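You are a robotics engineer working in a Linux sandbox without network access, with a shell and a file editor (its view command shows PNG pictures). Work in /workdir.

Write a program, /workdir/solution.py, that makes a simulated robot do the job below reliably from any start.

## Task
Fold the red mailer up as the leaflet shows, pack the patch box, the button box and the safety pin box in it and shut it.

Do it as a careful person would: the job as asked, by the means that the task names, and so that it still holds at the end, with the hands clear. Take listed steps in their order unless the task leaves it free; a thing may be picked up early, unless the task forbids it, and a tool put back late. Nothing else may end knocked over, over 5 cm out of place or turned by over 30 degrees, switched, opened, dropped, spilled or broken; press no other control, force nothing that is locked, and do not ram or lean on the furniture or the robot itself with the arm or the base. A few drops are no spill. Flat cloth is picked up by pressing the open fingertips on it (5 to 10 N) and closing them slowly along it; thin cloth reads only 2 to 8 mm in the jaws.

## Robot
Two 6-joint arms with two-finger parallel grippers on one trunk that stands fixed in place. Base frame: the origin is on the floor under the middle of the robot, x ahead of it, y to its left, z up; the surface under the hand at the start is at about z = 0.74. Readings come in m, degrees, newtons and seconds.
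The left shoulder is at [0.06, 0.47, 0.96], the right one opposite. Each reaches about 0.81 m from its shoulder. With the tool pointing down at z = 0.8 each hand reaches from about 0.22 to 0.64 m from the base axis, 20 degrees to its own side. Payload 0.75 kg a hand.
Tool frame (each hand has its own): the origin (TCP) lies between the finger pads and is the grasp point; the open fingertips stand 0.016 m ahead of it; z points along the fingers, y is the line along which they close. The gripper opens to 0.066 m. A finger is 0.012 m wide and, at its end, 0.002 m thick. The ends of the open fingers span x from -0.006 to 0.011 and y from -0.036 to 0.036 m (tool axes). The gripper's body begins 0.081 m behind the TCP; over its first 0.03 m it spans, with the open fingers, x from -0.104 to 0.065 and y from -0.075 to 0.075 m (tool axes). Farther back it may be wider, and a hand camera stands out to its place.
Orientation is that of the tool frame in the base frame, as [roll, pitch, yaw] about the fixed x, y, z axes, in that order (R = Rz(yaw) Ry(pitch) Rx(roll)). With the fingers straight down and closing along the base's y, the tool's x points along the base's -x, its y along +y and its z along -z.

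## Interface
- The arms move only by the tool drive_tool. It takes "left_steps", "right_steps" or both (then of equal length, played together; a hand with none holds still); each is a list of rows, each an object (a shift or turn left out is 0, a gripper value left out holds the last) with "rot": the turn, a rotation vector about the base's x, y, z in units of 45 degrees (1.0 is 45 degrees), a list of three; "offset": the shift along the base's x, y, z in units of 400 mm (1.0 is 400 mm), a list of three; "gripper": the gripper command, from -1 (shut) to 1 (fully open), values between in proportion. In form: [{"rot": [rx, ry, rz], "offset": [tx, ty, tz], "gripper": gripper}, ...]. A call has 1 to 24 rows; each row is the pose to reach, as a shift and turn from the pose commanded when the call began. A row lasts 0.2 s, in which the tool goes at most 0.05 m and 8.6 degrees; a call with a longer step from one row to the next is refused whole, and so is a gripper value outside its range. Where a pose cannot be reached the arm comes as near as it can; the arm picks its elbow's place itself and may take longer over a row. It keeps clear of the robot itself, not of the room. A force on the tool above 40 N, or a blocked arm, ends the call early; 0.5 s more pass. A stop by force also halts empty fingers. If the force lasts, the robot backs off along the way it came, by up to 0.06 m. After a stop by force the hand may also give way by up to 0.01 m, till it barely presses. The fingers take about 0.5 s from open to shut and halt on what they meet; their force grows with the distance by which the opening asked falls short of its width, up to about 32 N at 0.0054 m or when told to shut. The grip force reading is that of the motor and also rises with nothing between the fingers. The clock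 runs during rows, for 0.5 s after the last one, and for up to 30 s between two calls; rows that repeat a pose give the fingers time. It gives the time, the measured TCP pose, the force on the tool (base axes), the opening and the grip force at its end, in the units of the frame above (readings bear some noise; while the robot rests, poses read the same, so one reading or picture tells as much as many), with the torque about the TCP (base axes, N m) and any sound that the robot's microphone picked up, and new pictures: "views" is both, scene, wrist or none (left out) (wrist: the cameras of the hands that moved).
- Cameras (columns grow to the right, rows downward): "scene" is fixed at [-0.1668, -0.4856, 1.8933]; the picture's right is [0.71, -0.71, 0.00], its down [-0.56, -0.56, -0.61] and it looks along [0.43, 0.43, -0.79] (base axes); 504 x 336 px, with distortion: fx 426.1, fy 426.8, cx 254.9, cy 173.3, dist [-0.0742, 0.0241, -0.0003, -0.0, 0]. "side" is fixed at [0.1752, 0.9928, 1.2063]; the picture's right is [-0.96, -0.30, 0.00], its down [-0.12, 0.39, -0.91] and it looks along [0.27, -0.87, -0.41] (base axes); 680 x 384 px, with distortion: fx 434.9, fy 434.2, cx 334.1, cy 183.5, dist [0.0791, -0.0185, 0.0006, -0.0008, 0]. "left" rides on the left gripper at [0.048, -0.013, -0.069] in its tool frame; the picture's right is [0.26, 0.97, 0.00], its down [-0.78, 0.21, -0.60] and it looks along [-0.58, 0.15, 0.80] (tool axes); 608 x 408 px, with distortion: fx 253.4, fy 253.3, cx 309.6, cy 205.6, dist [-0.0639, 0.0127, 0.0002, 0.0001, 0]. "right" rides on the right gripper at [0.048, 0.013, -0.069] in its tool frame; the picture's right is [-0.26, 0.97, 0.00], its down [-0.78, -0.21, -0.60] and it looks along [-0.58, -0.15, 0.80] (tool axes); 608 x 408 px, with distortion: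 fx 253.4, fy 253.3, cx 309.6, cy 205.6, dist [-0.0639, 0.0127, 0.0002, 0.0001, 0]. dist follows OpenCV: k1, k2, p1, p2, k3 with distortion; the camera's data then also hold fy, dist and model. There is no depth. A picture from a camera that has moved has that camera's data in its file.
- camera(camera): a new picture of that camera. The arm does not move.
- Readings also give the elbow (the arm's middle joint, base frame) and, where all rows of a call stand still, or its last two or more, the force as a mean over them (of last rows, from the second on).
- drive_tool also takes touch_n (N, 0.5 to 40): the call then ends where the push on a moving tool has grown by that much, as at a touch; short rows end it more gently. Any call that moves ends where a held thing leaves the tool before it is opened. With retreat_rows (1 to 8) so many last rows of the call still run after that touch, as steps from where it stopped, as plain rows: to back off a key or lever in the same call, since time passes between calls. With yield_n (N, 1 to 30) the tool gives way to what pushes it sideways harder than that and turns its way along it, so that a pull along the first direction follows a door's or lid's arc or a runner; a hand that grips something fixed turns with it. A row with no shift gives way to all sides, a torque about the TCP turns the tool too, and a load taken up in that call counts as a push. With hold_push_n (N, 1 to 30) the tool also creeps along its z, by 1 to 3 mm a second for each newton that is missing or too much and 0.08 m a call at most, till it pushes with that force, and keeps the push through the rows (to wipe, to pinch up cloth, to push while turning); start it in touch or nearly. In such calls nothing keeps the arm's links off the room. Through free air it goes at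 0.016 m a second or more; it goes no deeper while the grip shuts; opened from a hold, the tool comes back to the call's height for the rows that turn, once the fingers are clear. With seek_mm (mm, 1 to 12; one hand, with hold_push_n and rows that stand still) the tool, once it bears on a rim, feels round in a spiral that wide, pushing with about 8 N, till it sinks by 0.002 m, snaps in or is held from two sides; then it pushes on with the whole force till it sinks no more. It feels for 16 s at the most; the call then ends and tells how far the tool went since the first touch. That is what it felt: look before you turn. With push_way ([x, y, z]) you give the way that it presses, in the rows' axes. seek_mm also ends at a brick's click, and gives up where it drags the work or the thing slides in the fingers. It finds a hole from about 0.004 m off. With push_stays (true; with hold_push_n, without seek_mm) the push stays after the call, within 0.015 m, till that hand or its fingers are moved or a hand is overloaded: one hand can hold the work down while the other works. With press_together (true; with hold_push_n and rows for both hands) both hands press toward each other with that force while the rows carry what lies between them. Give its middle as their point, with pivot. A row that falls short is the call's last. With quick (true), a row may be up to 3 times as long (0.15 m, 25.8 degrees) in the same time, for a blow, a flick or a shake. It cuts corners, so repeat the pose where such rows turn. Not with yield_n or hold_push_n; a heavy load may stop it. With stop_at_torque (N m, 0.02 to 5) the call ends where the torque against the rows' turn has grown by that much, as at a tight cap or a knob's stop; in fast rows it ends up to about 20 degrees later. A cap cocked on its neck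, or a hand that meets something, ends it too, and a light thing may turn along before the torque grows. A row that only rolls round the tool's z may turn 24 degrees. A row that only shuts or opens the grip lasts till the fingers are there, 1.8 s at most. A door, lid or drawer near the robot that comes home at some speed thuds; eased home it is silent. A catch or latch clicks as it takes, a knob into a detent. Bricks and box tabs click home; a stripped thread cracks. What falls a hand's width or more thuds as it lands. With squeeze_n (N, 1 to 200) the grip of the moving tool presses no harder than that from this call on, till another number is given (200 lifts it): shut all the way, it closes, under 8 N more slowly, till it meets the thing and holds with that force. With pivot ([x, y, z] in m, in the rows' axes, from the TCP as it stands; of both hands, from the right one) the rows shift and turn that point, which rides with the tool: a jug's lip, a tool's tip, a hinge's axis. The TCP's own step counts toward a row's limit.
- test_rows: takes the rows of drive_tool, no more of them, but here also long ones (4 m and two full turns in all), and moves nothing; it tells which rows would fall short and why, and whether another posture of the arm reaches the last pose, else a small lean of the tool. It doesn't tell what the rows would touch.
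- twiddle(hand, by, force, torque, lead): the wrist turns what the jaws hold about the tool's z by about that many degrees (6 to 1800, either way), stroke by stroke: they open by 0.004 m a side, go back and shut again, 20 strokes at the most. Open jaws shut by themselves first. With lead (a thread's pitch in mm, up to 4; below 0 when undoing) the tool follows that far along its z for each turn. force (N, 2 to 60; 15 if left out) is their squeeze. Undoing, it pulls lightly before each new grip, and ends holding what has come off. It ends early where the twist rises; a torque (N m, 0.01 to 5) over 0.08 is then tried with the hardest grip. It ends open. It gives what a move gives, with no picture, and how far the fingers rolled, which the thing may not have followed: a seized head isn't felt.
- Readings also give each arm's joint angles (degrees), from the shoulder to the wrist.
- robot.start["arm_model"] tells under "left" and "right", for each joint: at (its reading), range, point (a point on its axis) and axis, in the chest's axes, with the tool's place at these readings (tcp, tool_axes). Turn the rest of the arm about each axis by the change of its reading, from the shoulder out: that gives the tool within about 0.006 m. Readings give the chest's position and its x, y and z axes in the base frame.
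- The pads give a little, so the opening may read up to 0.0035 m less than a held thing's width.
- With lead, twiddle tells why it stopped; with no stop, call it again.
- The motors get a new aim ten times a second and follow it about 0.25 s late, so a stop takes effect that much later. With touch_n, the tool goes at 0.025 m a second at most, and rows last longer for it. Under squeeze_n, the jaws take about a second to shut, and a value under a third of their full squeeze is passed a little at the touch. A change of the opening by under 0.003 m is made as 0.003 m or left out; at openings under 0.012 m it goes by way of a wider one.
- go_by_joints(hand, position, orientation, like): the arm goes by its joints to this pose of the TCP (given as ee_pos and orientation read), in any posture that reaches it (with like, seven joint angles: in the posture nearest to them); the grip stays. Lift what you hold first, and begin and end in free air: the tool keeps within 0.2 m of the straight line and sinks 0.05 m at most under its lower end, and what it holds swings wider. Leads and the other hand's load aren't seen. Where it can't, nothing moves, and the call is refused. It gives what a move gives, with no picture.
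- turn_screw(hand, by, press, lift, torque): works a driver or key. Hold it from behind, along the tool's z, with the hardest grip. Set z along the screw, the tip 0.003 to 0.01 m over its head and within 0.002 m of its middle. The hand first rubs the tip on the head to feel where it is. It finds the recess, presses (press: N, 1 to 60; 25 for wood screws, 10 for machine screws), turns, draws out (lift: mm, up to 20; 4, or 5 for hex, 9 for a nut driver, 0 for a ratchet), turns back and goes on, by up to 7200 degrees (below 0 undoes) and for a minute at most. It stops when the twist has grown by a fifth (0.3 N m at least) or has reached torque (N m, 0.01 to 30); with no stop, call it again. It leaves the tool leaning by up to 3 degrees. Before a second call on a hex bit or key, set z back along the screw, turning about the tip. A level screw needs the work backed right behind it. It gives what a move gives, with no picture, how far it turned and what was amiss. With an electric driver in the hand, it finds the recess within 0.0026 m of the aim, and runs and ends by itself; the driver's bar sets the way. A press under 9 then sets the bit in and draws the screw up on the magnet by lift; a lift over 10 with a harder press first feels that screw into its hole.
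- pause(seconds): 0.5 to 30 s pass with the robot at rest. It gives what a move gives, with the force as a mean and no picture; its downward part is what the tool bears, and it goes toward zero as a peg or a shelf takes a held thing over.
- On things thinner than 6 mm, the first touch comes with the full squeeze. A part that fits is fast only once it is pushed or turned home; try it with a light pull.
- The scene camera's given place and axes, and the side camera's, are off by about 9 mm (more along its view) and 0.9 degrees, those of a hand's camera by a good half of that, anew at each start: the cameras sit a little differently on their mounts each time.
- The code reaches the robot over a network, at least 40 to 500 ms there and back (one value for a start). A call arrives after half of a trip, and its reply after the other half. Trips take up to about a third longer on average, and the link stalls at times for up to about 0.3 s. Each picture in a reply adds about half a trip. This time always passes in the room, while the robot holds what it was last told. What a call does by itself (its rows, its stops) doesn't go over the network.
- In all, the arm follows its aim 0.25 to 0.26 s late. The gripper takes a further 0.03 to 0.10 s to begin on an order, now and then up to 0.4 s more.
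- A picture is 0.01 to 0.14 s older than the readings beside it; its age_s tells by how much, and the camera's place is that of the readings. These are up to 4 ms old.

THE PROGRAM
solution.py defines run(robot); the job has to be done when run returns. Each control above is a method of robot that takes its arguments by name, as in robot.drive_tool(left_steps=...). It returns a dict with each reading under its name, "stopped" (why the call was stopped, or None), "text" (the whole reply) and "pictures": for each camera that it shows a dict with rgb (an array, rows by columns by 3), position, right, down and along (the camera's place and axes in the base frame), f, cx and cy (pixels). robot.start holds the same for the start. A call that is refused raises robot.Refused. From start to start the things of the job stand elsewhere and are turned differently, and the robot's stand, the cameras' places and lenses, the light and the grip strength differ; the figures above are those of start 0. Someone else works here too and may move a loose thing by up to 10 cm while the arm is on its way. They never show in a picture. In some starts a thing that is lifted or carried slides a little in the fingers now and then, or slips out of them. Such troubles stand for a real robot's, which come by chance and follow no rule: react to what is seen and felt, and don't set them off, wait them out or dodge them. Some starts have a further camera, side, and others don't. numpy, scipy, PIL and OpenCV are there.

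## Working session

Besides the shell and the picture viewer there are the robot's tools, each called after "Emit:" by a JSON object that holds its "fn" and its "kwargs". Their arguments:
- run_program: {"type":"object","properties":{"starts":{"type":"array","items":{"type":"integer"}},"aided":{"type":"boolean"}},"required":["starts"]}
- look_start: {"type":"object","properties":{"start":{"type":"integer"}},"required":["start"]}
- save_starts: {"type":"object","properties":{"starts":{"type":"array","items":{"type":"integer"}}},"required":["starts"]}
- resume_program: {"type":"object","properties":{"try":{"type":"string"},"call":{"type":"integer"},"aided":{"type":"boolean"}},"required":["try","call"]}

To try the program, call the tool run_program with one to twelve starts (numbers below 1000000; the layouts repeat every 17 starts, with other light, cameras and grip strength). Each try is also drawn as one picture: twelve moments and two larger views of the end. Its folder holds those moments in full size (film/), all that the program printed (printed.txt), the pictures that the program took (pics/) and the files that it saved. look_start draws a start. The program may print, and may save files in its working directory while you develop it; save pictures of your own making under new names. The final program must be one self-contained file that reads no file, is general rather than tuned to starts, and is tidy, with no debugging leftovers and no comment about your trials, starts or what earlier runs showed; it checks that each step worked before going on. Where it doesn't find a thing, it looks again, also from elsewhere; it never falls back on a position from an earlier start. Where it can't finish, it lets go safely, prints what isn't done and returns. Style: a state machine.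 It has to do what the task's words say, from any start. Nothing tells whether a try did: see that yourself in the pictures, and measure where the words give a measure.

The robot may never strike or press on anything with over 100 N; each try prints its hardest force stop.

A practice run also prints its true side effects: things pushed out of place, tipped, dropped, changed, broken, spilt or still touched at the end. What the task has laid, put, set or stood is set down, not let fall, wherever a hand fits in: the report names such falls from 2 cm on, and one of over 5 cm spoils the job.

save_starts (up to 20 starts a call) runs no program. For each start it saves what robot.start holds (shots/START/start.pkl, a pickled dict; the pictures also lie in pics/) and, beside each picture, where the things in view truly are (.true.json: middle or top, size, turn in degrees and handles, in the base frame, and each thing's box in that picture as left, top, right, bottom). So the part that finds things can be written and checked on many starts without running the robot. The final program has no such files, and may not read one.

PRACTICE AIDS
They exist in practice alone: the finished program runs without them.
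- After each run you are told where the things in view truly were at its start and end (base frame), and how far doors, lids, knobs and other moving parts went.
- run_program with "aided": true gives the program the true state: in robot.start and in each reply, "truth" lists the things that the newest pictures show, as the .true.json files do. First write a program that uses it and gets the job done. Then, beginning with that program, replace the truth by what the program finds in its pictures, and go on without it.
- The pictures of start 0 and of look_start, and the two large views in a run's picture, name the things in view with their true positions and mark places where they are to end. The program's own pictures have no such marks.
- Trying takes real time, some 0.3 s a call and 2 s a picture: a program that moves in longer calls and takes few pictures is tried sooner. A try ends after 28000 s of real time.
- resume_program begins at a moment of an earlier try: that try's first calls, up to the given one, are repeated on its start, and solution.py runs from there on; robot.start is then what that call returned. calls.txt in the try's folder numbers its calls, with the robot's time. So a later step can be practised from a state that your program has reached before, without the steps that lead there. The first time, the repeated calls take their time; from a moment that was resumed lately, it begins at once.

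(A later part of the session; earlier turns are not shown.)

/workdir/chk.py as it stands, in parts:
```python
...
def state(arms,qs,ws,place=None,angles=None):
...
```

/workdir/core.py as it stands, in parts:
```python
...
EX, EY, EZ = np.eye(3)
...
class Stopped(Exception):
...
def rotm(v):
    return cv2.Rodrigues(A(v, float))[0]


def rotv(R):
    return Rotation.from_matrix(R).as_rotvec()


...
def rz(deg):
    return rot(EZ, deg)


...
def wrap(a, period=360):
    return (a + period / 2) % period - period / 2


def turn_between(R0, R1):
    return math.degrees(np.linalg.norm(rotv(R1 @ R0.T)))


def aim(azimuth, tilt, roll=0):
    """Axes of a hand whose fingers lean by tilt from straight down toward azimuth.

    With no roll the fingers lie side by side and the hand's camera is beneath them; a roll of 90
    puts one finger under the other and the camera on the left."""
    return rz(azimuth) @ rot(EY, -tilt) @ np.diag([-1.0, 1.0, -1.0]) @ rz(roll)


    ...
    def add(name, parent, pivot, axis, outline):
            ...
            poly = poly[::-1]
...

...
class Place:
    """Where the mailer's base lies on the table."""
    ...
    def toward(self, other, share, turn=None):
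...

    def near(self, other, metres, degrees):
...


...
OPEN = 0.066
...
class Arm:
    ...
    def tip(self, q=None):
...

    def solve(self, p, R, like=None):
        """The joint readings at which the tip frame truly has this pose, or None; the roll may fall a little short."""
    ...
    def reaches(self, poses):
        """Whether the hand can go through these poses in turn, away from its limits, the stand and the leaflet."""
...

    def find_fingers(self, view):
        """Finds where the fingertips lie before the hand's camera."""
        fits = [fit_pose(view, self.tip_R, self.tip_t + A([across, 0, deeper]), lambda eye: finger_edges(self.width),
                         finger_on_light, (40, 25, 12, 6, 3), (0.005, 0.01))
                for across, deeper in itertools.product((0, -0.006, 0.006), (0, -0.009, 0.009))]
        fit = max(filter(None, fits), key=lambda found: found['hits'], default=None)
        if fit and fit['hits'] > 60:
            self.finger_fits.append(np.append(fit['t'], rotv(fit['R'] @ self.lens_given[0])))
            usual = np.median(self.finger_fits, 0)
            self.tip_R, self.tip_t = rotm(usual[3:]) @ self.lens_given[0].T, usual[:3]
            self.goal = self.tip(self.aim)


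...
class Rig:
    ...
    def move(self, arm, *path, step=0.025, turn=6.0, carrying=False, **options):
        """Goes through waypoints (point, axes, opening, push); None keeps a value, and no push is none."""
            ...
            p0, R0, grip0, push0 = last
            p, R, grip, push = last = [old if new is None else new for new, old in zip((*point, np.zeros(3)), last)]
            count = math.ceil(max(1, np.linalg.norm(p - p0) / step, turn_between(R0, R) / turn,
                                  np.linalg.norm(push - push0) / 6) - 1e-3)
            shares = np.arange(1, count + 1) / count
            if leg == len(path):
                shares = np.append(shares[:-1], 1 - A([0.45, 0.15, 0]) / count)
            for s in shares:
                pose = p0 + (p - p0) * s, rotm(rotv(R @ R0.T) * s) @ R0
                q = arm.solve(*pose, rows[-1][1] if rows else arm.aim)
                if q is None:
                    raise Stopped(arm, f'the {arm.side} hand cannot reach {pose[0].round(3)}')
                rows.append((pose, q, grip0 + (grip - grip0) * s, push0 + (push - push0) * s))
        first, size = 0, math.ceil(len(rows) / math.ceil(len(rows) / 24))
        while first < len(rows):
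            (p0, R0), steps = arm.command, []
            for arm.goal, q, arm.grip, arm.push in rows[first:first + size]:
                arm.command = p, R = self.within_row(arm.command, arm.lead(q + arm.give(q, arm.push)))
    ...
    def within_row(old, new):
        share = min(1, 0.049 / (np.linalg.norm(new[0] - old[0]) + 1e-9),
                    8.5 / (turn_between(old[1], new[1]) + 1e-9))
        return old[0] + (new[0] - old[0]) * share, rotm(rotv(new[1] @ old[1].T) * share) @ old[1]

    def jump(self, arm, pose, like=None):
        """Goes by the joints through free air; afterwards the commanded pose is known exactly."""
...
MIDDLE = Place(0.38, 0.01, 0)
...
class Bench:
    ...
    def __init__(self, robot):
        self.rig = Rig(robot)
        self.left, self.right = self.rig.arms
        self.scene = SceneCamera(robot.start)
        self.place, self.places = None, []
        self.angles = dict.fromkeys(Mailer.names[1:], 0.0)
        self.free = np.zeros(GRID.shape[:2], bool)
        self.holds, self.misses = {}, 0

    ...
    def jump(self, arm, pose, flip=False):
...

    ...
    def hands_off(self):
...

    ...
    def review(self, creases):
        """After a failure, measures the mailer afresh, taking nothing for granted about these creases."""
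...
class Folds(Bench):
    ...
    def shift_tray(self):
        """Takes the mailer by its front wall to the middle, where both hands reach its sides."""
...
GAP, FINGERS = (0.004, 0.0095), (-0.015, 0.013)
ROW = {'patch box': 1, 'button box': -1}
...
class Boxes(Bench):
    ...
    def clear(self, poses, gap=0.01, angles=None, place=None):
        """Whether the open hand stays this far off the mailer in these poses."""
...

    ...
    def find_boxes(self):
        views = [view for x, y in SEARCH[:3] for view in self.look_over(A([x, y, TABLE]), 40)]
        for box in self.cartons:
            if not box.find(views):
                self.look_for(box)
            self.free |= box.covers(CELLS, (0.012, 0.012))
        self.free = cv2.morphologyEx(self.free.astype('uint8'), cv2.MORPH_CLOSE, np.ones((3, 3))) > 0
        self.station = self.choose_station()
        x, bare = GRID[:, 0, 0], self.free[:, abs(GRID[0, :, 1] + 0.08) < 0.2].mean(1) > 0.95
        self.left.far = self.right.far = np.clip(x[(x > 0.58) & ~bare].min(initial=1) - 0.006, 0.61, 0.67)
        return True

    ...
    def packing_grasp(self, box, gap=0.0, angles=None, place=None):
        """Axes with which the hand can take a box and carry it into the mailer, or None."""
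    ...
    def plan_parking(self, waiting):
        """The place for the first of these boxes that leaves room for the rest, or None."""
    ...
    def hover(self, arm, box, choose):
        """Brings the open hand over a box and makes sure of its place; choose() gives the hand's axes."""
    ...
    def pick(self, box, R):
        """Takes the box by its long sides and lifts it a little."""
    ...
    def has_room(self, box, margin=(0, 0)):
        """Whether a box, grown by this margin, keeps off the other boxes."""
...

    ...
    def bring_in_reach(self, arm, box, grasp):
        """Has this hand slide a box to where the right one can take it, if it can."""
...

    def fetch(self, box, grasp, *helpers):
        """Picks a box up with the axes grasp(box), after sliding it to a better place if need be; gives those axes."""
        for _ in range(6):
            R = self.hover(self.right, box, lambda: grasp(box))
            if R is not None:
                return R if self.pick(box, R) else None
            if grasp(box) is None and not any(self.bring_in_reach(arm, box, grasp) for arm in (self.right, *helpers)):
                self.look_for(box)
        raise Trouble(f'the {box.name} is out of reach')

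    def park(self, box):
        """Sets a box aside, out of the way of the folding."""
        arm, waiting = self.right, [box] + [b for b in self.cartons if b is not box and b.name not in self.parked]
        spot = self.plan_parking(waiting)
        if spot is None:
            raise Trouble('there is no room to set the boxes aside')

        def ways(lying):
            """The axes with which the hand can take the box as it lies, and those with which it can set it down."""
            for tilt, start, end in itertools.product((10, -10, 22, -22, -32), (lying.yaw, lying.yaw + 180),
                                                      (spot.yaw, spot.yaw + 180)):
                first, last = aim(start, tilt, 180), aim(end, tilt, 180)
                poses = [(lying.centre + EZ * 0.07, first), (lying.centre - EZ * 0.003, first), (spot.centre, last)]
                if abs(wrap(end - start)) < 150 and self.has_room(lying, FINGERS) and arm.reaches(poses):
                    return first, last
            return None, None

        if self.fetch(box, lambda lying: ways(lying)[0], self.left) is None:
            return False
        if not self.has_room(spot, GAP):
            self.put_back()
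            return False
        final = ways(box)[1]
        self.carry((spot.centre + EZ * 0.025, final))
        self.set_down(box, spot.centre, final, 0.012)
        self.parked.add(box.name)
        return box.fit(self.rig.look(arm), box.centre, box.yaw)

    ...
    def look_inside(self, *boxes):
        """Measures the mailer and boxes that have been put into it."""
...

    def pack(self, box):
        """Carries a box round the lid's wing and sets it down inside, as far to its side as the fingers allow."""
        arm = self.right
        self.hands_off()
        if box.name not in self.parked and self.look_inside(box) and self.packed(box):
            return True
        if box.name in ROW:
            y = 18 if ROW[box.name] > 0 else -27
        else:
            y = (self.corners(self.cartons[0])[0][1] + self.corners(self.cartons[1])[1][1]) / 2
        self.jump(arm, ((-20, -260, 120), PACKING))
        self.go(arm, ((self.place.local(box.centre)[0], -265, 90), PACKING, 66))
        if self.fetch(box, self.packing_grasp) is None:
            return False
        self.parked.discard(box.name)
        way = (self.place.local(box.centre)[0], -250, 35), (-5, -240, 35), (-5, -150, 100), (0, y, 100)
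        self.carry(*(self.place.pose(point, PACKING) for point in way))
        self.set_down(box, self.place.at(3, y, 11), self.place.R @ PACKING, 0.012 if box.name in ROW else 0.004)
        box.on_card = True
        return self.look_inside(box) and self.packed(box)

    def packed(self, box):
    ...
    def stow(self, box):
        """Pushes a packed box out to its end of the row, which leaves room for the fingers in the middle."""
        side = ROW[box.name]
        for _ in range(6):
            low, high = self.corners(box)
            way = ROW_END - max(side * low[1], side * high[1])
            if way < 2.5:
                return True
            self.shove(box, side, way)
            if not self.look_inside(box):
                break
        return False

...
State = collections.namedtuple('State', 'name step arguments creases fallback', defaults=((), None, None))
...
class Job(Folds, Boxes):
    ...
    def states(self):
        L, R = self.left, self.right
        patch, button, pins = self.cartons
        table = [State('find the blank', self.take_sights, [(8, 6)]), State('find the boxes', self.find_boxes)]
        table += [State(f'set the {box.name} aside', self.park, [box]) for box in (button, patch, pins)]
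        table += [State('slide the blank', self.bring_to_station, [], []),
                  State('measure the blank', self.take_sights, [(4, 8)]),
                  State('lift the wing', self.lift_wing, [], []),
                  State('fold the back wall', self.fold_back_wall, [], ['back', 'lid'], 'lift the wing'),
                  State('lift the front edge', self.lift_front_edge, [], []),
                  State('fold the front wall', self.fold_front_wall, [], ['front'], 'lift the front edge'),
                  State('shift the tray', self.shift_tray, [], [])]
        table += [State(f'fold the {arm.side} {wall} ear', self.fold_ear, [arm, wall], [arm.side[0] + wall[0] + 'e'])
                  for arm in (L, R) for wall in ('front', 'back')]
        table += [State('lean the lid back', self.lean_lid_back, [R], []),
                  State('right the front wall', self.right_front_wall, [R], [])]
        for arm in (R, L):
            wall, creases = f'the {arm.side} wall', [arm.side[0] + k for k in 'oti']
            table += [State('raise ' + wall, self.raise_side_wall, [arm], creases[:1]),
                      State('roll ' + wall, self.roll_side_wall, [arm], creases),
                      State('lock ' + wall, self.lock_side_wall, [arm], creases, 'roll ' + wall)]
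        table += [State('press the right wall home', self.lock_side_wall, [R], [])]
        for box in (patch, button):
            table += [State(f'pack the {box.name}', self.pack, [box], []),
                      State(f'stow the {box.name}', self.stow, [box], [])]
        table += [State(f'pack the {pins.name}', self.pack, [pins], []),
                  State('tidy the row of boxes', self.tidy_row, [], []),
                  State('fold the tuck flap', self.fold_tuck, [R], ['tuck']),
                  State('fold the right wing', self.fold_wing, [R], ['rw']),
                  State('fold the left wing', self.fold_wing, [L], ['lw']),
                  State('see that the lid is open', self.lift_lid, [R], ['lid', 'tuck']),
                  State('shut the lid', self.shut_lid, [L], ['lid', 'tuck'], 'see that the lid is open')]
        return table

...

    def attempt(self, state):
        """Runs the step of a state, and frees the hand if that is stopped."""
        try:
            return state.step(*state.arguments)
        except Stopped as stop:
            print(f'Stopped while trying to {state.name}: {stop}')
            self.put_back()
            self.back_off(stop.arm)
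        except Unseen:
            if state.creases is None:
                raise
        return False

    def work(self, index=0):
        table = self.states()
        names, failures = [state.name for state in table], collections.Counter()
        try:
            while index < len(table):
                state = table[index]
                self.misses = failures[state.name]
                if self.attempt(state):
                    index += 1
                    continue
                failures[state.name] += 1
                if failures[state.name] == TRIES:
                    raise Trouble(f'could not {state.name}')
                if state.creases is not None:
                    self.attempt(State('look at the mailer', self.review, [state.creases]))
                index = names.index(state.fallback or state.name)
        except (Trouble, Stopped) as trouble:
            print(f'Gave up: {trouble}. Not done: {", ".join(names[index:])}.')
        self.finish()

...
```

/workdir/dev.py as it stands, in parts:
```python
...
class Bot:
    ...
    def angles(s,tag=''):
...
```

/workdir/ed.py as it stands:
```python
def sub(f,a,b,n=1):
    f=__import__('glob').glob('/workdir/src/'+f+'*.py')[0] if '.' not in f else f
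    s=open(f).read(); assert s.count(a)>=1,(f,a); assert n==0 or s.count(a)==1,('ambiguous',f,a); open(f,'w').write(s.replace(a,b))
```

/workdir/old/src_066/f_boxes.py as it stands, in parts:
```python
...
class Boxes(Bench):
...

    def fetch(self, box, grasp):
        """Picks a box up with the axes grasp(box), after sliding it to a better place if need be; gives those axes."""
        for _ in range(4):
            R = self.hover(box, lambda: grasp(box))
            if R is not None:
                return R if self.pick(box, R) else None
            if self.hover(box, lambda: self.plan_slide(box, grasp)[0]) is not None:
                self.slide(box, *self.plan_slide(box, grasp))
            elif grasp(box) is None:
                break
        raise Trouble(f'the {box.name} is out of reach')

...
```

View /workdir/v/a.png

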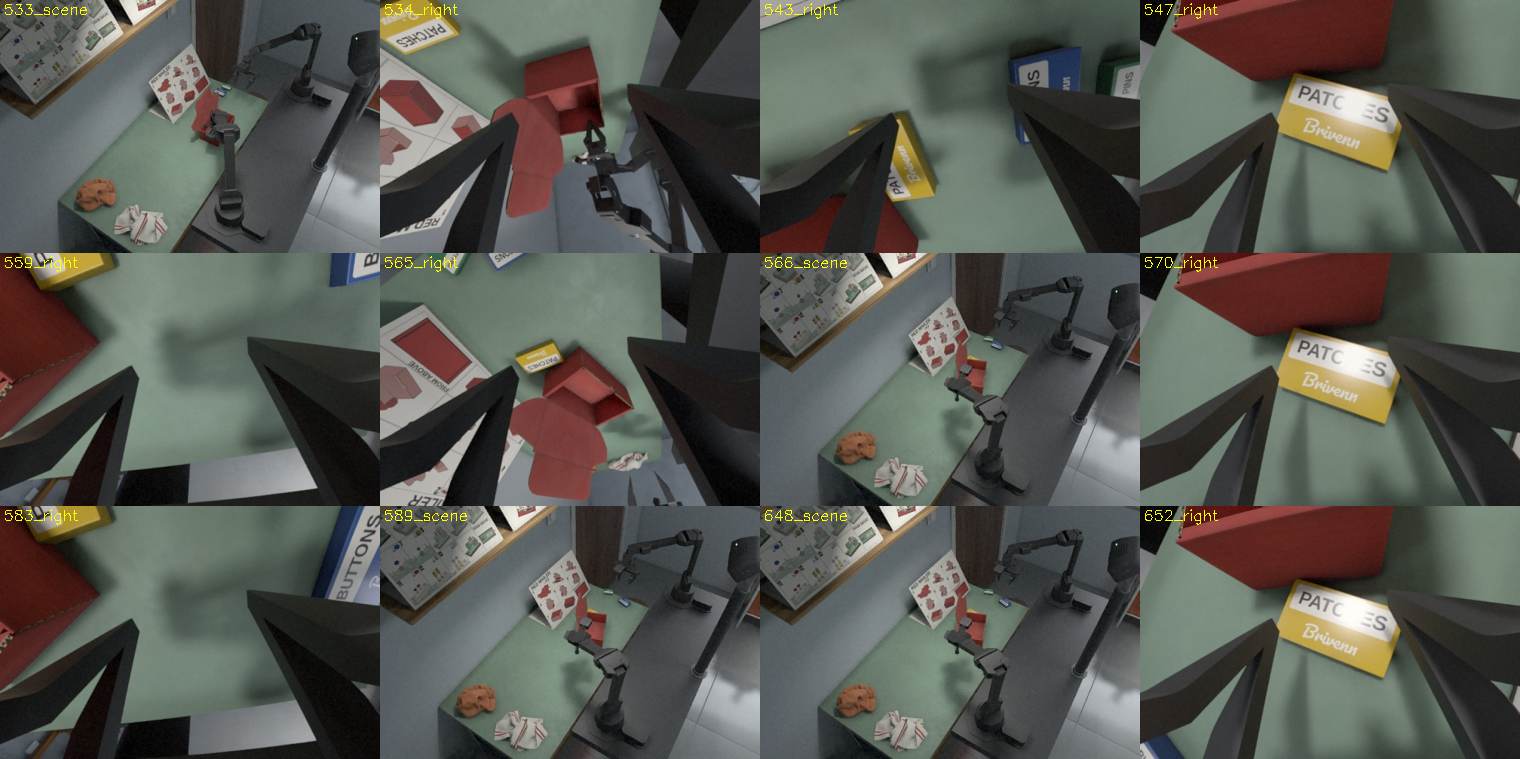

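```bash
cd /workdir
python3 - <<'E'
from ed import sub
# lid
sub('e_',"return self.angles['lid'] > 35 and self.angles['tuck'] < 80","return 35 < self.angles['lid'] < 78 and self.angles['tuck'] < 80")
sub('e_',"        return now['lid'] > 87","        return now['back'] + now['lid'] > 176 - self.misses")
# back off within reach
sub('d_','''        """Frees a hand from whatever it was doing."""
        self.holds.pop(arm.side, None)
        p, R = arm.tip()
        grip = min(arm.width + 0.014, OPEN)
        self.rig.move(arm, (p, R, grip), (p - R[:, 2] * 0.09, R, grip), step=0.012, squeeze_n=200)
        self.rig.move(arm, (arm.goal[0] + EZ * max(0, 0.9 - arm.goal[0][2]), R, grip))
''','''        """Frees a hand from whatever it was doing: it opens and goes back and up, as far as it can reach."""
        self.holds.pop(arm.side, None)
        p, R = arm.tip()
        grip, back = min(arm.width + 0.014, OPEN), p - R[:, 2] * 0.09
        points = *np.linspace(p, back, 9), *np.linspace(back, back + EZ * max(0, 0.9 - back[2]), 4)[1:]
        path = [(point, R, grip) for point in itertools.takewhile(
            lambda point: arm.solve(point, R, arm.aim) is not None, points)]
        if path:
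            self.rig.move(arm, *path, squeeze_n=200)
''')
# hover
sub('f_','''            if near and (seen or sure):
                return choose()
''','''            if near and (seen or sure):
                final = choose()
                if final is not None and turn_between(R, final) > 15:
                    self.rig.move(arm, (thought + EZ * 0.07, R, OPEN))
                    self.rig.jump(arm, (box.centre + EZ * 0.07, final))
                return final
''')
# tray
sub('e_','''    def shift_tray(self):
        """Takes the mailer by its front wall to the middle, where both hands reach its sides."""
        arm, R = self.left, aim(0, 0, 90)
        self.hands_off()
''','''    def shift_tray(self, goal):
        """Takes the mailer by its front wall to this place."""
        arm, R = self.left, aim(0, 0, 90)
        self.hands_off()
''')
sub('e_','''            turned = Place(MIDDLE.x, 0.9 * self.place.y + 0.1 * MIDDLE.y, 0.15 * self.place.yaw)
            way = self.place.toward(turned, 0.5), turned, turned.toward(MIDDLE, 0.5, 1), MIDDLE
''','''            turned = Place(goal.x, 0.9 * self.place.y + 0.1 * goal.y, 0.15 * self.place.yaw)
            way = self.place.toward(turned, 0.5), turned, turned.toward(goal, 0.5, 1), goal
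''')
sub('e_',"            self.place = MIDDLE\n","            self.place = goal\n")
sub('e_',"return self.place.near(MIDDLE, 0.015, 5)","return self.place.near(goal, 0.015, 5)")
sub('d_',"MIDDLE = Place(0.38, 0.01, 0)","MIDDLE, BESIDE = Place(0.38, 0.01, 0), Place(0.38, 0.16, 0)")
E
grep -n "parked" src/*.py
```

```text
src/f_boxes.py:17:        self.station, self.parked, self.carried, self.trail = None, set(), None, []
src/f_boxes.py:238:        arm, waiting = self.right, [box] + [b for b in self.cartons if b is not box and b.name not in self.parked]
src/f_boxes.py:261:        self.parked.add(box.name)
src/f_boxes.py:281:        if box.name not in self.parked and self.look_inside(box) and self.packed(box):
src/f_boxes.py:291:        self.parked.discard(box.name)
```

```bash
cd /workdir; python3 - <<'E'
from ed import sub
sub('f_',"self.station, self.parked, self.carried, self.trail = None, set(), None, []","self.station, self.parked, self.carried, self.trail = None, {}, None, []")
sub('f_','''    def fetch(self, box, grasp, *helpers):
        """Picks a box up with the axes grasp(box), after sliding it to a better place if need be; gives those axes."""
        for _ in range(6):
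            R = self.hover(self.right, box, lambda: grasp(box))
            if R is not None:
                return R if self.pick(box, R) else None
            if grasp(box) is None and not any(self.bring_in_reach(arm, box, grasp) for arm in (self.right, *helpers)):
''','''    def fetch(self, box, grasp):
        """Picks a box up with the axes grasp(box), after sliding it to a better place if need be."""
        arms = (self.right, self.left) if self.angles['back'] < 20 else (self.right,)
        for _ in range(6):
            R = self.hover(self.right, box, lambda: grasp(box))
            if R is not None:
                return self.pick(box, R)
            if grasp(box) is None and not any(self.bring_in_reach(arm, box, grasp) for arm in arms):
''')
sub('f_','''    def park(self, box):
        """Sets a box aside, out of the way of the folding."""
        arm, waiting = self.right, [box] + [b for b in self.cartons if b is not box and b.name not in self.parked]
        spot = self.plan_parking(waiting)
''','''    def park(self, box, *later):
        """Sets a box aside, out of the way of the folding, and leaves room for the later ones."""
        arm, spot = self.right, self.plan_parking([box, *later])
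''')
sub('f_','''                if abs(wrap(end - start)) < 150 and self.has_room(lying, FINGERS) and arm.reaches(poses):
                    return first, last
            return None, None

        if self.fetch(box, lambda lying: ways(lying)[0], self.left) is None:
            return False
''','''                if (abs(wrap(end - start)) < 150 and self.has_room(lying, FINGERS) and arm.reaches(poses)
                        and arm.passes((lying.centre + EZ * 0.025, first), (spot.centre + EZ * 0.025, last))
                        and self.clear(poses, 0)):
                    return first, last
            return None, None

        if not self.fetch(box, lambda lying: ways(lying)[0]):
            return False
''')
sub('f_',"        self.parked.add(box.name)\n","        self.parked[box.name] = spot.centre\n")
sub('f_','''    def pack(self, box):
''','''    def grasp_beside_tray(self, box):
        """Axes for taking a box to pack it, or None; one that has left its place must have more room round it."""
        if np.linalg.norm(box.centre - self.parked.get(box.name, 0)) < 0.02:
            return self.packing_grasp(box)
        return self.packing_grasp(box, 0.03) if self.has_room(box, FINGERS) else None

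    def pack(self, box):
''')
sub('f_','''            y = 18 if ROW[box.name] > 0 else -27
        else:
''','''            y = 18 if ROW[box.name] > 0 else -27
        elif self.misses and not self.look_inside(*self.cartons[:2]):
            return False
        else:
''')
sub('f_','''        if self.fetch(box, self.packing_grasp) is None:
            return False
        self.parked.discard(box.name)
''','''        R = self.hover(arm, box, lambda: self.grasp_beside_tray(box))
        if R is None or not self.pick(box, R):
            return False
        self.parked.pop(box.name, None)
''')
sub('c_','''    def find_fingers(self, view):
''','''    def passes(self, start, end):
        """Whether the joints allow the straight way from one pose to another."""
        q = self.solve(*start)
        for share in (0.2, 0.4, 0.6, 0.8, 1):
            q = None if q is None else self.solve(*between(start, end, share), q)
        return q is not None

    def find_fingers(self, view):
''')
sub('c_',"                pose = p0 + (p - p0) * s, rotm(rotv(R @ R0.T) * s) @ R0\n","                pose = between((p0, R0), (p, R), s)\n")
sub('c_',"        return old[0] + (new[0] - old[0]) * share, rotm(rotv(new[1] @ old[1].T) * share) @ old[1]\n","        return between(old, new, share)\n")
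sub('a_','''def aim(azimuth''','''def between(start, end, share):
    """The pose at this share of the straight way from one pose to another."""
    return start[0] + (end[0] - start[0]) * share, rotm(rotv(end[1] @ start[1].T) * share) @ start[1]


def aim(azimuth''')
sub('g_',"""        table += [State(f'set the {box.name} aside', self.park, [box]) for box in (button, patch, pins)]
""","""        table += [State(f'set the {boxes[0].name} aside', self.park, boxes)
                  for boxes in ([button, patch, pins], [patch, pins], [pins])]
""")
sub('g_',"State('shift the tray', self.shift_tray, [], [])]","State('shift the tray', self.shift_tray, [MIDDLE], [])]")
sub('g_',"""        for box in (patch, button):
            table += [State(f'pack the {box.name}', self.pack, [box], []),
                      State(f'stow the {box.name}', self.stow, [box], [])]
        table += [State(f'pack the {pins.name}', self.pack, [pins], []),
                  State('tidy the row of boxes', self.tidy_row, [], []),
""","""        for box in self.cartons:
            table += [State(f'reach the {box.name}', self.make_way, [box], []),
                      State(f'pack the {box.name}', self.pack, [box], [], f'reach the {box.name}')]
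            if box.name in ROW:
                table += [State(f'stow the {box.name}', self.stow, [box], [])]
        table += [State('tidy the row of boxes', self.tidy_row, [], []),
""")
sub('g_','''    def attempt(self, state):
''','''    def make_way(self, box):
        """Sets a box aside afresh that lies where it cannot be taken; meanwhile the tray stands out of the way."""
        if not self.packed(box) and self.grasp_beside_tray(box) is None:
            if not (self.place.near(BESIDE, 0.015, 5) or self.shift_tray(BESIDE)) or not self.park(box):
                return False
        return self.place.near(MIDDLE, 0.025, 8) or self.shift_tray(MIDDLE)

    def attempt(self, state):
''')
E
grep -n "def load2" -A22 lab.py; sed -n 80,120p dev2.py; ls extra.py
```

```text
66:def load2(run,n,P,G):
67-    i,o=pickle.load(open(rd(run)+'/ck_%04d.pkl'%n,'rb')); job=thaw(o,G); job.rig.robot=P; P.n=n
68-    return job,i
69-def rd(spec):
70-    "run folder from '48' or '48.3'"
71-    r,_,s=str(spec).partition('.'); return glob.glob('/workdir/runs/%03d_start%s'%(int(r),s or '*'))[0]
def _cfit(self,views,centre,yaw,held=False):
    ok=_fit(self,views,centre,yaw,held)
    if PROXY:
        P=PROXY[0]; pickle.dump(dict(views=[dict(v.__dict__,rgb=v.rgb.astype('uint8')) for v in views],name=self.name,centre=centre,yaw=yaw,held=held,ok=ok,T=P.ALL.get(self.name)),open('bx_%04d_%s.pkl'%(P.n,self.name[:3]),'wb'))
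        if not ok: print('   [%d] no fit %s'%(P.n,self.name))
    return ok
Carton.fit=_cfitls: cannot access 'extra.py': No such file or directory
```

```bash
cd /workdir; python3 - <<'E'
from ed import sub
sub('f_','''        if np.linalg.norm(box.centre - self.parked.get(box.name, 0)) < 0.02:
            return self.packing_grasp(box)
        return self.packing_grasp(box, 0.03) if self.has_room(box, FINGERS) else None
''','''        spot = self.parked.get(box.name)
        if spot and np.linalg.norm(box.centre - spot.centre) < 0.012 and abs(wrap(box.yaw - spot.yaw, 180)) < 10:
            R = self.packing_grasp(spot)
            return None if R is None else rz(wrap(box.yaw - spot.yaw, 180)) @ R
        return self.packing_grasp(box, 0.03) if self.has_room(box, FINGERS) else None
''')
sub('f_',"        self.parked[box.name] = spot.centre\n","        self.parked[box.name] = spot\n")
sub('f_','''        side = ROW[box.name]
        for _ in range(6):
''','''        side = ROW[box.name]
        if self.misses and not self.look_inside(box):
            return False
        for _ in range(6):
''')
sub('e_','''        arm, R = self.left, aim(0, 0, 90)
        self.hands_off()
''','''        arm, R, self.home = self.left, aim(0, 0, 90), goal
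        self.hands_off()
''')
sub('d_',"        self.place, self.places = None, []\n","        self.place, self.home, self.places = None, None, []\n")
sub('g_','''    def attempt(self, state):
''','''    def take_stock(self, creases):
        """After a failure, measures the mailer afresh, and takes an open tray back if it has strayed."""
        self.review(creases)
        if self.home and self.angles['lid'] < 30 and not self.place.near(self.home, 0.03, 10):
            self.shift_tray(self.home)

    def attempt(self, state):
''')
sub('g_',"State('look at the mailer', self.review, [state.creases])","State('look at the mailer', self.take_stock, [state.creases])")
E
./mk.sh
```

```text
(no output)
```

Emit:
{"fn": "run_program", "kwargs": {"starts": [90,81,88,74], "aided": true}}

```text
start 90: the program ran to its end; ended at 1499 s after 734 calls; force stops 0; side effects: none; picture: runs/082_start90/film.png
truly, at the start (base frame, m): red mailer middle [0.37, 0.303, 0.741], turned -89.0 degrees; patch box middle [0.396, -0.042, 0.748], turned -95.0 degrees; red mailer inside top [0.374, 0.303, 0.743], turned -89.0 degrees; button box middle [0.279, -0.043, 0.748], turned -105.0 degrees; safety pin box middle [0.475, -0.032, 0.748], turned -94.0 degrees; red mailer right inner wall middle [0.372, 0.089, 0.741], turned to 0.0 degrees (shut 90.0, open 0.0); red mailer front wall middle [0.274, 0.302, 0.741], turned to 0.0 degrees (shut 90.0, open 0.0); red mailer right wall top middle [0.371, 0.129, 0.741], turned to 0.0 degrees (shut 90.0, open 0.0); red mailer back wall middle [0.465, 0.304, 0.741], turned to -0.0 degrees (shut 90.0, open 0.0); red mailer left front ear middle [0.274, 0.424, 0.741], turned to -0.0 degrees (shut 90.0, open 0.0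); red mailer right front ear middle [0.277, 0.181, 0.741], turned to -0.0 degrees (shut 90.0, open 0.0); red mailer left outer wall middle [0.368, 0.438, 0.741], turned to -0.0 degrees (shut 90.0, open 0.0); red mailer right outer wall middle [0.371, 0.168, 0.741], turned to -0.0 degrees (shut 90.0, open 0.0); red mailer left back ear middle [0.462, 0.426, 0.741], turned to 0.0 degrees (shut 90.0, open 0.0); red mailer left wall top middle [0.368, 0.478, 0.741], turned to 0.0 degrees (shut 90.0, open 0.0); red mailer right back ear middle [0.465, 0.183, 0.741], turned to 0.0 degrees (shut 90.0, open 0.0)
truly, at the end (base frame, m): red mailer middle [0.374, 0.01, 0.741], turned -89.0 degrees; patch box middle [0.379, 0.061, 0.751], turned 0.0 degrees; red mailer inside top [0.378, 0.01, 0.743], turned -89.0 degrees; button box middle [0.377, -0.047, 0.751], turned 2.0 degrees; safety pin box middle [0.381, 0.006, 0.751], turned 2.0 degrees; red mailer left wall top middle [0.372, 0.105, 0.814], turned to 90.7 degrees (shut 90.0, open 0.0); red mailer right wall top middle [0.376, -0.085, 0.815], turned to 89.3 degrees (shut 90.0, open 0.0); red mailer left front ear middle [0.34, 0.104, 0.777], turned to 89.5 degrees (shut 90.0, open 0.0); red mailer left outer wall middle [0.372, 0.108, 0.778], turned to 89.6 degrees (shut 90.0, open 0.0); red mailer left inner wall middle [0.372, 0.101, 0.778], turned to 88.8 degrees (shut 90.0, open 0.0); red mailer left lid wing middle [0.374, 0.096, 0.785], turned to 92.1 degrees (shut 90.0, open 0.0); red mailer left back ear middle [0.404, 0.105, 0.776], turned to 89.5 degrees (shut 90.0, open 0.0); red mailer right front ear middle [0.343, -0.086, 0.777], turned to 89.6 degrees (shut 90.0, open 0.0); red mailer right outer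 wall middle [0.376, -0.089, 0.778], turned to 89.6 degrees (shut 90.0, open 0.0); red mailer right inner wall middle [0.376, -0.082, 0.779], turned to 90.1 degrees (shut 90.0, open 0.0); red mailer right lid wing middle [0.377, -0.077, 0.785], turned to 90.9 degrees (shut 90.0, open 0.0)
truly, parts that move: red mailer right inner wall turns from 90 (shut) to 0 (open) degrees: 0 at the start, 0 to 109.9 on the way, 90.1 at the end; red mailer front wall turns from 90 (shut) to 0 (open) degrees: 0 at the start, 0 to 150 on the way, 89.4 at the end; red mailer right wall top turns from 90 (shut) to 0 (open) degrees: 0 at the start, -0.1 to 98.9 on the way, 89.3 at the end; red mailer back wall turns from 90 (shut) to 0 (open) degrees: -0 at the start, -0 to 90.8 on the way, 90.8 at the end; red mailer left front ear turns from 90 (shut) to 0 (open) degrees: -0 at the start, -34.3 to 151.7 on the way, 89.5 at the end; red mailer right front ear turns from 90 (shut) to 0 (open) degrees: -0 at the start, -34.3 to 155.4 on the way, 89.6 at the end; red mailer left outer wall turns from 90 (shut) to 0 (open) degrees: -0 at the start, -0.7 to 90.3 on the way, 89.6 at the end; red mailer right outer wall turns from 90 (shut) to 0 (open) degrees: -0 at the start, -0.8 to 90.3 on the way, 89.6 at the end

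start 81: the program ran to its end; ended at 1698 s after 882 calls; force stops 0; side effects: none; picture: runs/082_start81/film.png
truly, at the start (base frame, m): red mailer middle [0.425, 0.293, 0.741], turned -77.0 degrees; patch box middle [0.415, -0.044, 0.748], turned -91.0 degrees; red mailer inside top [0.429, 0.294, 0.743], turned -77.0 degrees; button box middle [0.345, -0.085, 0.748], turned -82.0 degrees; safety pin box middle [0.497, -0.052, 0.748], turned -58.0 degrees; red mailer front wall middle [0.333, 0.271, 0.741], turned to 0.0 degrees (shut 90.0, open 0.0); red mailer right front ear middle [0.362, 0.153, 0.741], turned to -0.0 degrees (shut 90.0, open 0.0); red mailer right outer wall middle [0.456, 0.161, 0.741], turned to -0.0 degrees (shut 90.0, open 0.0); red mailer left front ear middle [0.306, 0.389, 0.741], turned to -0.0 degrees (shut 90.0, open 0.0); red mailer right wall top middle [0.465, 0.123, 0.741], turned to 0.0 degrees (shut 90.0, open 0.0); red mailer back wall middle [0.518, 0.315, 0.741], turned to -0.0 degrees (shut 90.0, open 0.0); red mailer left outer wall middle [0.394, 0.424, 0.741], turned to -0.0 degrees (shut 90.0, open 0.0); red mailer right inner wall middle [0.474, 0.084, 0.741], turned to 0.0 degrees (shut 90.0, open 0.0); red mailer right back ear middle [0.545, 0.196, 0.741], turned to 0.0 degrees (shut 90.0, open 0.0); red mailer left wall top middle [0.385, 0.463, 0.741], turned to 0.0 degrees (shut 90.0, open 0.0); red mailer left back ear middle [0.489, 0.433, 0.741], turned to 0.0 degrees (shut 90.0, open 0.0)
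truly, at the end (base frame, m): red mailer middle [0.371, 0.011, 0.741], turned -89.0 degrees; patch box middle [0.377, 0.063, 0.751], turned 0.0 degrees; red mailer inside top [0.375, 0.011, 0.743], turned -89.0 degrees; button box middle [0.372, -0.047, 0.751], turned 3.0 degrees; safety pin box middle [0.374, 0.006, 0.751], turned 1.0 degrees; red mailer left wall top middle [0.37, 0.106, 0.815], turned to 90.1 degrees (shut 90.0, open 0.0); red mailer left front ear middle [0.337, 0.105, 0.777], turned to 89.5 degrees (shut 90.0, open 0.0); red mailer left outer wall middle [0.369, 0.109, 0.778], turned to 89.6 degrees (shut 90.0, open 0.0); red mailer left inner wall middle [0.37, 0.102, 0.779], turned to 89.3 degrees (shut 90.0, open 0.0); red mailer right wall top middle [0.372, -0.085, 0.815], turned to 89.9 degrees (shut 90.0, open 0.0); red mailer left lid wing middle [0.371, 0.097, 0.785], turned to 91.8 degrees (shut 90.0, open 0.0); red mailer left back ear middle [0.401, 0.106, 0.776], turned to 89.5 degrees (shut 90.0, open 0.0); red mailer right front ear middle [0.339, -0.085, 0.777], turned to 89.5 degrees (shut 90.0, open 0.0); red mailer right outer wall middle [0.372, -0.088, 0.778], turned to 89.6 degrees (shut 90.0, open 0.0); red mailer right inner wall middle [0.372, -0.081, 0.779], turned to 89.5 degrees (shut 90.0, open 0.0); red mailer right lid wing middle [0.373, -0.075, 0.785], turned to 92.1 degrees (shut 90.0, open 0.0)
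truly, parts that move: red mailer front wall turns from 90 (shut) to 0 (open) degrees: 0 at the start, 0 to 149.6 on the way, 89.4 at the end; red mailer right front ear turns from 90 (shut) to 0 (open) degrees: -0 at the start, -32.8 to 157 on the way, 89.5 at the end; red mailer right outer wall turns from 90 (shut) to 0 (open) degrees: -0 at the start, -1.1 to 90.3 on the way, 89.6 at the end; red mailer left front ear turns from 90 (shut) to 0 (open) degrees: -0 at the start, -32.8 to 150.6 on the way, 89.5 at the end; red mailer right wall top turns from 90 (shut) to 0 (open) degrees: 0 at the start, -0.1 to 98 on the way, 89.9 at the end; red mailer back wall turns from 90 (shut) to 0 (open) degrees: -0 at the start, -0 to 90.9 on the way, 90.9 at the end; red mailer left outer wall turns from 90 (shut) to 0 (open) degrees: -0 at the start, -0.6 to 90.3 on the way, 89.6 at the end; red mailer right inner wall turns from 90 (shut) to 0 (open) degrees: 0 at the start, 0 to 110.3 on the way, 89.5 at the end

start 88: the program ran to its end; ended at 1430 s after 818 calls; force stops 0; side effects: none; picture: runs/082_start88/film.png
truly, at the start (base frame, m): red mailer middle [0.415, 0.36, 0.741], turned -83.0 degrees; patch box middle [0.443, -0.029, 0.748], turned -79.0 degrees; red mailer inside top [0.419, 0.36, 0.743], turned -83.0 degrees; button box middle [0.324, -0.013, 0.748], turned -103.0 degrees; safety pin box middle [0.529, -0.011, 0.748], turned -102.0 degrees; red mailer front wall middle [0.321, 0.348, 0.741], turned to 0.0 degrees (shut 90.0, open 0.0); red mailer right front ear middle [0.336, 0.228, 0.741], turned to -0.0 degrees (shut 90.0, open 0.0); red mailer right outer wall middle [0.431, 0.226, 0.741], turned to -0.0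 degrees (shut 90.0, open 0.0); red mailer right wall top middle [0.436, 0.186, 0.741], turned to 0.0 degrees (shut 90.0, open 0.0); red mailer right inner wall middle [0.441, 0.147, 0.741], turned to 0.0 degrees (shut 90.0, open 0.0); red mailer left front ear middle [0.307, 0.469, 0.741], turned to -0.0 degrees (shut 90.0, open 0.0); red mailer back wall middle [0.51, 0.371, 0.741], turned to -0.0 degrees (shut 90.0, open 0.0); red mailer right back ear middle [0.523, 0.25, 0.741], turned to 0.0 degrees (shut 90.0, open 0.0); red mailer left outer wall middle [0.399, 0.494, 0.741], turned to -0.0 degrees (shut 90.0, open 0.0); red mailer left wall top middle [0.394, 0.533, 0.741], turned to 0.0 degrees (shut 90.0, open 0.0); red mailer left back ear middle [0.494, 0.491, 0.741], turned to 0.0 degrees (shut 90.0, open 0.0)
truly, at the end (base frame, m): red mailer middle [0.384, 0.017, 0.741], turned -90.0 degrees; patch box middle [0.392, 0.072, 0.751], turned 0.0 degrees; red mailer inside top [0.388, 0.017, 0.743], turned -90.0 degrees; button box middle [0.385, -0.039, 0.751], turned 1.0 degrees; safety pin box middle [0.387, 0.015, 0.751], turned -180.0 degrees; red mailer left wall top middle [0.383, 0.112, 0.815], turned to 89.9 degrees (shut 90.0, open 0.0); red mailer left front ear middle [0.35, 0.112, 0.777], turned to 89.5 degrees (shut 90.0, open 0.0); red mailer left outer wall middle [0.383, 0.116, 0.778], turned to 89.6 degrees (shut 90.0, open 0.0); red mailer left lid wing middle [0.385, 0.104, 0.785], turned to 90.3 degrees (shut 90.0, open 0.0); red mailer left inner wall middle [0.383, 0.109, 0.779], turned to 89.5 degrees (shut 90.0, open 0.0); red mailer right wall top middle [0.385, -0.078, 0.814], turned to 90.7 degrees (shut 90.0, open 0.0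); red mailer left back ear middle [0.415, 0.113, 0.776], turned to 89.5 degrees (shut 90.0, open 0.0); red mailer right front ear middle [0.352, -0.078, 0.777], turned to 89.5 degrees (shut 90.0, open 0.0); red mailer right outer wall middle [0.385, -0.081, 0.778], turned to 89.6 degrees (shut 90.0, open 0.0); red mailer right inner wall middle [0.385, -0.074, 0.778], turned to 88.7 degrees (shut 90.0, open 0.0); red mailer right lid wing middle [0.386, -0.069, 0.785], turned to 91.0 degrees (shut 90.0, open 0.0)
truly, parts that move: red mailer front wall turns from 90 (shut) to 0 (open) degrees: 0 at the start, 0 to 146.5 on the way, 89.4 at the end; red mailer right front ear turns from 90 (shut) to 0 (open) degrees: -0 at the start, -23.4 to 154.1 on the way, 89.5 at the end; red mailer right outer wall turns from 90 (shut) to 0 (open) degrees: -0 at the start, -2.1 to 90.2 on the way, 89.6 at the end; red mailer right wall top turns from 90 (shut) to 0 (open) degrees: 0 at the start, -0.2 to 98.8 on the way, 90.7 at the end; red mailer right inner wall turns from 90 (shut) to 0 (open) degrees: 0 at the start, 0 to 109.6 on the way, 88.7 at the end; red mailer left front ear turns from 90 (shut) to 0 (open) degrees: -0 at the start, -23.4 to 152.6 on the way, 89.5 at the end; red mailer back wall turns from 90 (shut) to 0 (open) degrees: -0 at the start, -0 to 90.9 on the way, 90.9 at the end; red mailer right back ear turns from 90 (shut) to 0 (open) degrees: 0 at the start, -18.2 to 155.4 on the way, 89.5 at the end

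start 74: the program ran to its end; ended at 1440 s after 718 calls; force stops 0; side effects: none; picture: runs/082_start74/film.png
truly, at the start (base frame, m): red mailer middle [0.418, 0.246, 0.741], turned -86.0 degrees; patch box middle [0.431, -0.123, 0.748], turned -113.0 degrees; red mailer inside top [0.422, 0.246, 0.743], turned -86.0 degrees; button box middle [0.327, -0.075, 0.748], turned -95.0 degrees; safety pin box middle [0.54, -0.121, 0.748], turned -98.0 degrees; red mailer right inner wall middle [0.434, 0.032, 0.741], turned to 0.0 degrees (shut 90.0, open 0.0); red mailer right wall top middle [0.431, 0.071, 0.741], turned to 0.0 degrees (shut 90.0, open 0.0); red mailer right front ear middle [0.333, 0.118, 0.741], turned to -0.0 degrees (shut 90.0, open 0.0); red mailer right outer wall middle [0.428, 0.111, 0.741], turned to -0.0 degrees (shut 90.0, open 0.0); red mailer front wall middle [0.323, 0.239, 0.741], turned to 0.0 degrees (shut 90.0, open 0.0); red mailer left front ear middle [0.315, 0.36, 0.741], turned to -0.0 degrees (shut 90.0, open 0.0); red mailer right back ear middle [0.521, 0.131, 0.741], turned to 0.0 degrees (shut 90.0, open 0.0); red mailer left outer wall middle [0.408, 0.38, 0.741], turned to -0.0 degrees (shut 90.0, open 0.0); red mailer back wall middle [0.514, 0.253, 0.741], turned to -0.0 degrees (shut 90.0, open 0.0); red mailer left wall top middle [0.405, 0.42, 0.741], turned to 0.0 degrees (shut 90.0, open 0.0); red mailer left back ear middle [0.503, 0.374, 0.741], turned to 0.0 degrees (shut 90.0, open 0.0)
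truly, at the end (base frame, m): red mailer middle [0.372, 0.01, 0.741], turned -91.0 degrees; patch box middle [0.378, 0.062, 0.751], turned -2.0 degrees; red mailer inside top [0.376, 0.01, 0.743], turned -91.0 degrees; button box middle [0.375, -0.048, 0.751], turned 1.0 degrees; safety pin box middle [0.376, 0.003, 0.751], turned 0.0 degrees; red mailer left wall top middle [0.373, 0.105, 0.815], turned to 89.6 degrees (shut 90.0, open 0.0); red mailer right wall top middle [0.371, -0.086, 0.815], turned to 89.8 degrees (shut 90.0, open 0.0); red mailer left front ear middle [0.34, 0.105, 0.777], turned to 89.5 degrees (shut 90.0, open 0.0); red mailer left outer wall middle [0.373, 0.108, 0.778], turned to 89.6 degrees (shut 90.0, open 0.0); tea towel middle [0.452, 0.651, 0.76], its own corners [[0.495, 0.638, 0.741], [0.531, 0.758, 0.742], [0.454, 0.738, 0.742], [0.337, 0.594, 0.741]], 24% lying open; red mailer left inner wall middle [0.373, 0.101, 0.779], turned to 89.9 degrees (shut 90.0, open 0.0); red mailer left lid wing middle [0.374, 0.096, 0.785], turned to 91.6 degrees (shut 90.0, open 0.0); red mailer left back ear middle [0.405, 0.104, 0.776], turned to 89.5 degrees (shut 90.0, open 0.0); red mailer right front ear middle [0.338, -0.085, 0.777], turned to 89.7 degrees (shut 90.0, open 0.0); red mailer right outer wall middle [0.371, -0.089, 0.778], turned to 89.6 degrees (shut 90.0, open 0.0); red mailer right lid wing middle [0.373, -0.078, 0.785], turned to 89.3 degrees (shut 90.0, open 0.0)
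truly, parts that move: red mailer right inner wall turns from 90 (shut) to 0 (open) degrees: 0 at the start, 0 to 107.1 on the way, 89.7 at the end; red mailer right wall top turns from 90 (shut) to 0 (open) degrees: 0 at the start, -0.3 to 98.2 on the way, 89.8 at the end; red mailer right front ear turns from 90 (shut) to 0 (open) degrees: -0 at the start, -29.9 to 155.4 on the way, 89.7 at the end; red mailer right outer wall turns from 90 (shut) to 0 (open) degrees: -0 at the start, -1.8 to 90.2 on the way, 89.6 at the end; red mailer front wall turns from 90 (shut) to 0 (open) degrees: 0 at the start, 0 to 149 on the way, 89.4 at the end; red mailer left front ear turns from 90 (shut) to 0 (open) degrees: -0 at the start, -29.9 to 151.7 on the way, 89.5 at the end; red mailer right back ear turns from 90 (shut) to 0 (open) degrees: 0 at the start, -18.6 to 153.4 on the way, 89.5 at the end; red mailer left outer wall turns from 90 (shut) to 0 (open) degrees: -0 at the start, -0.3 to 90.3 on the way, 89.6 at the end
```

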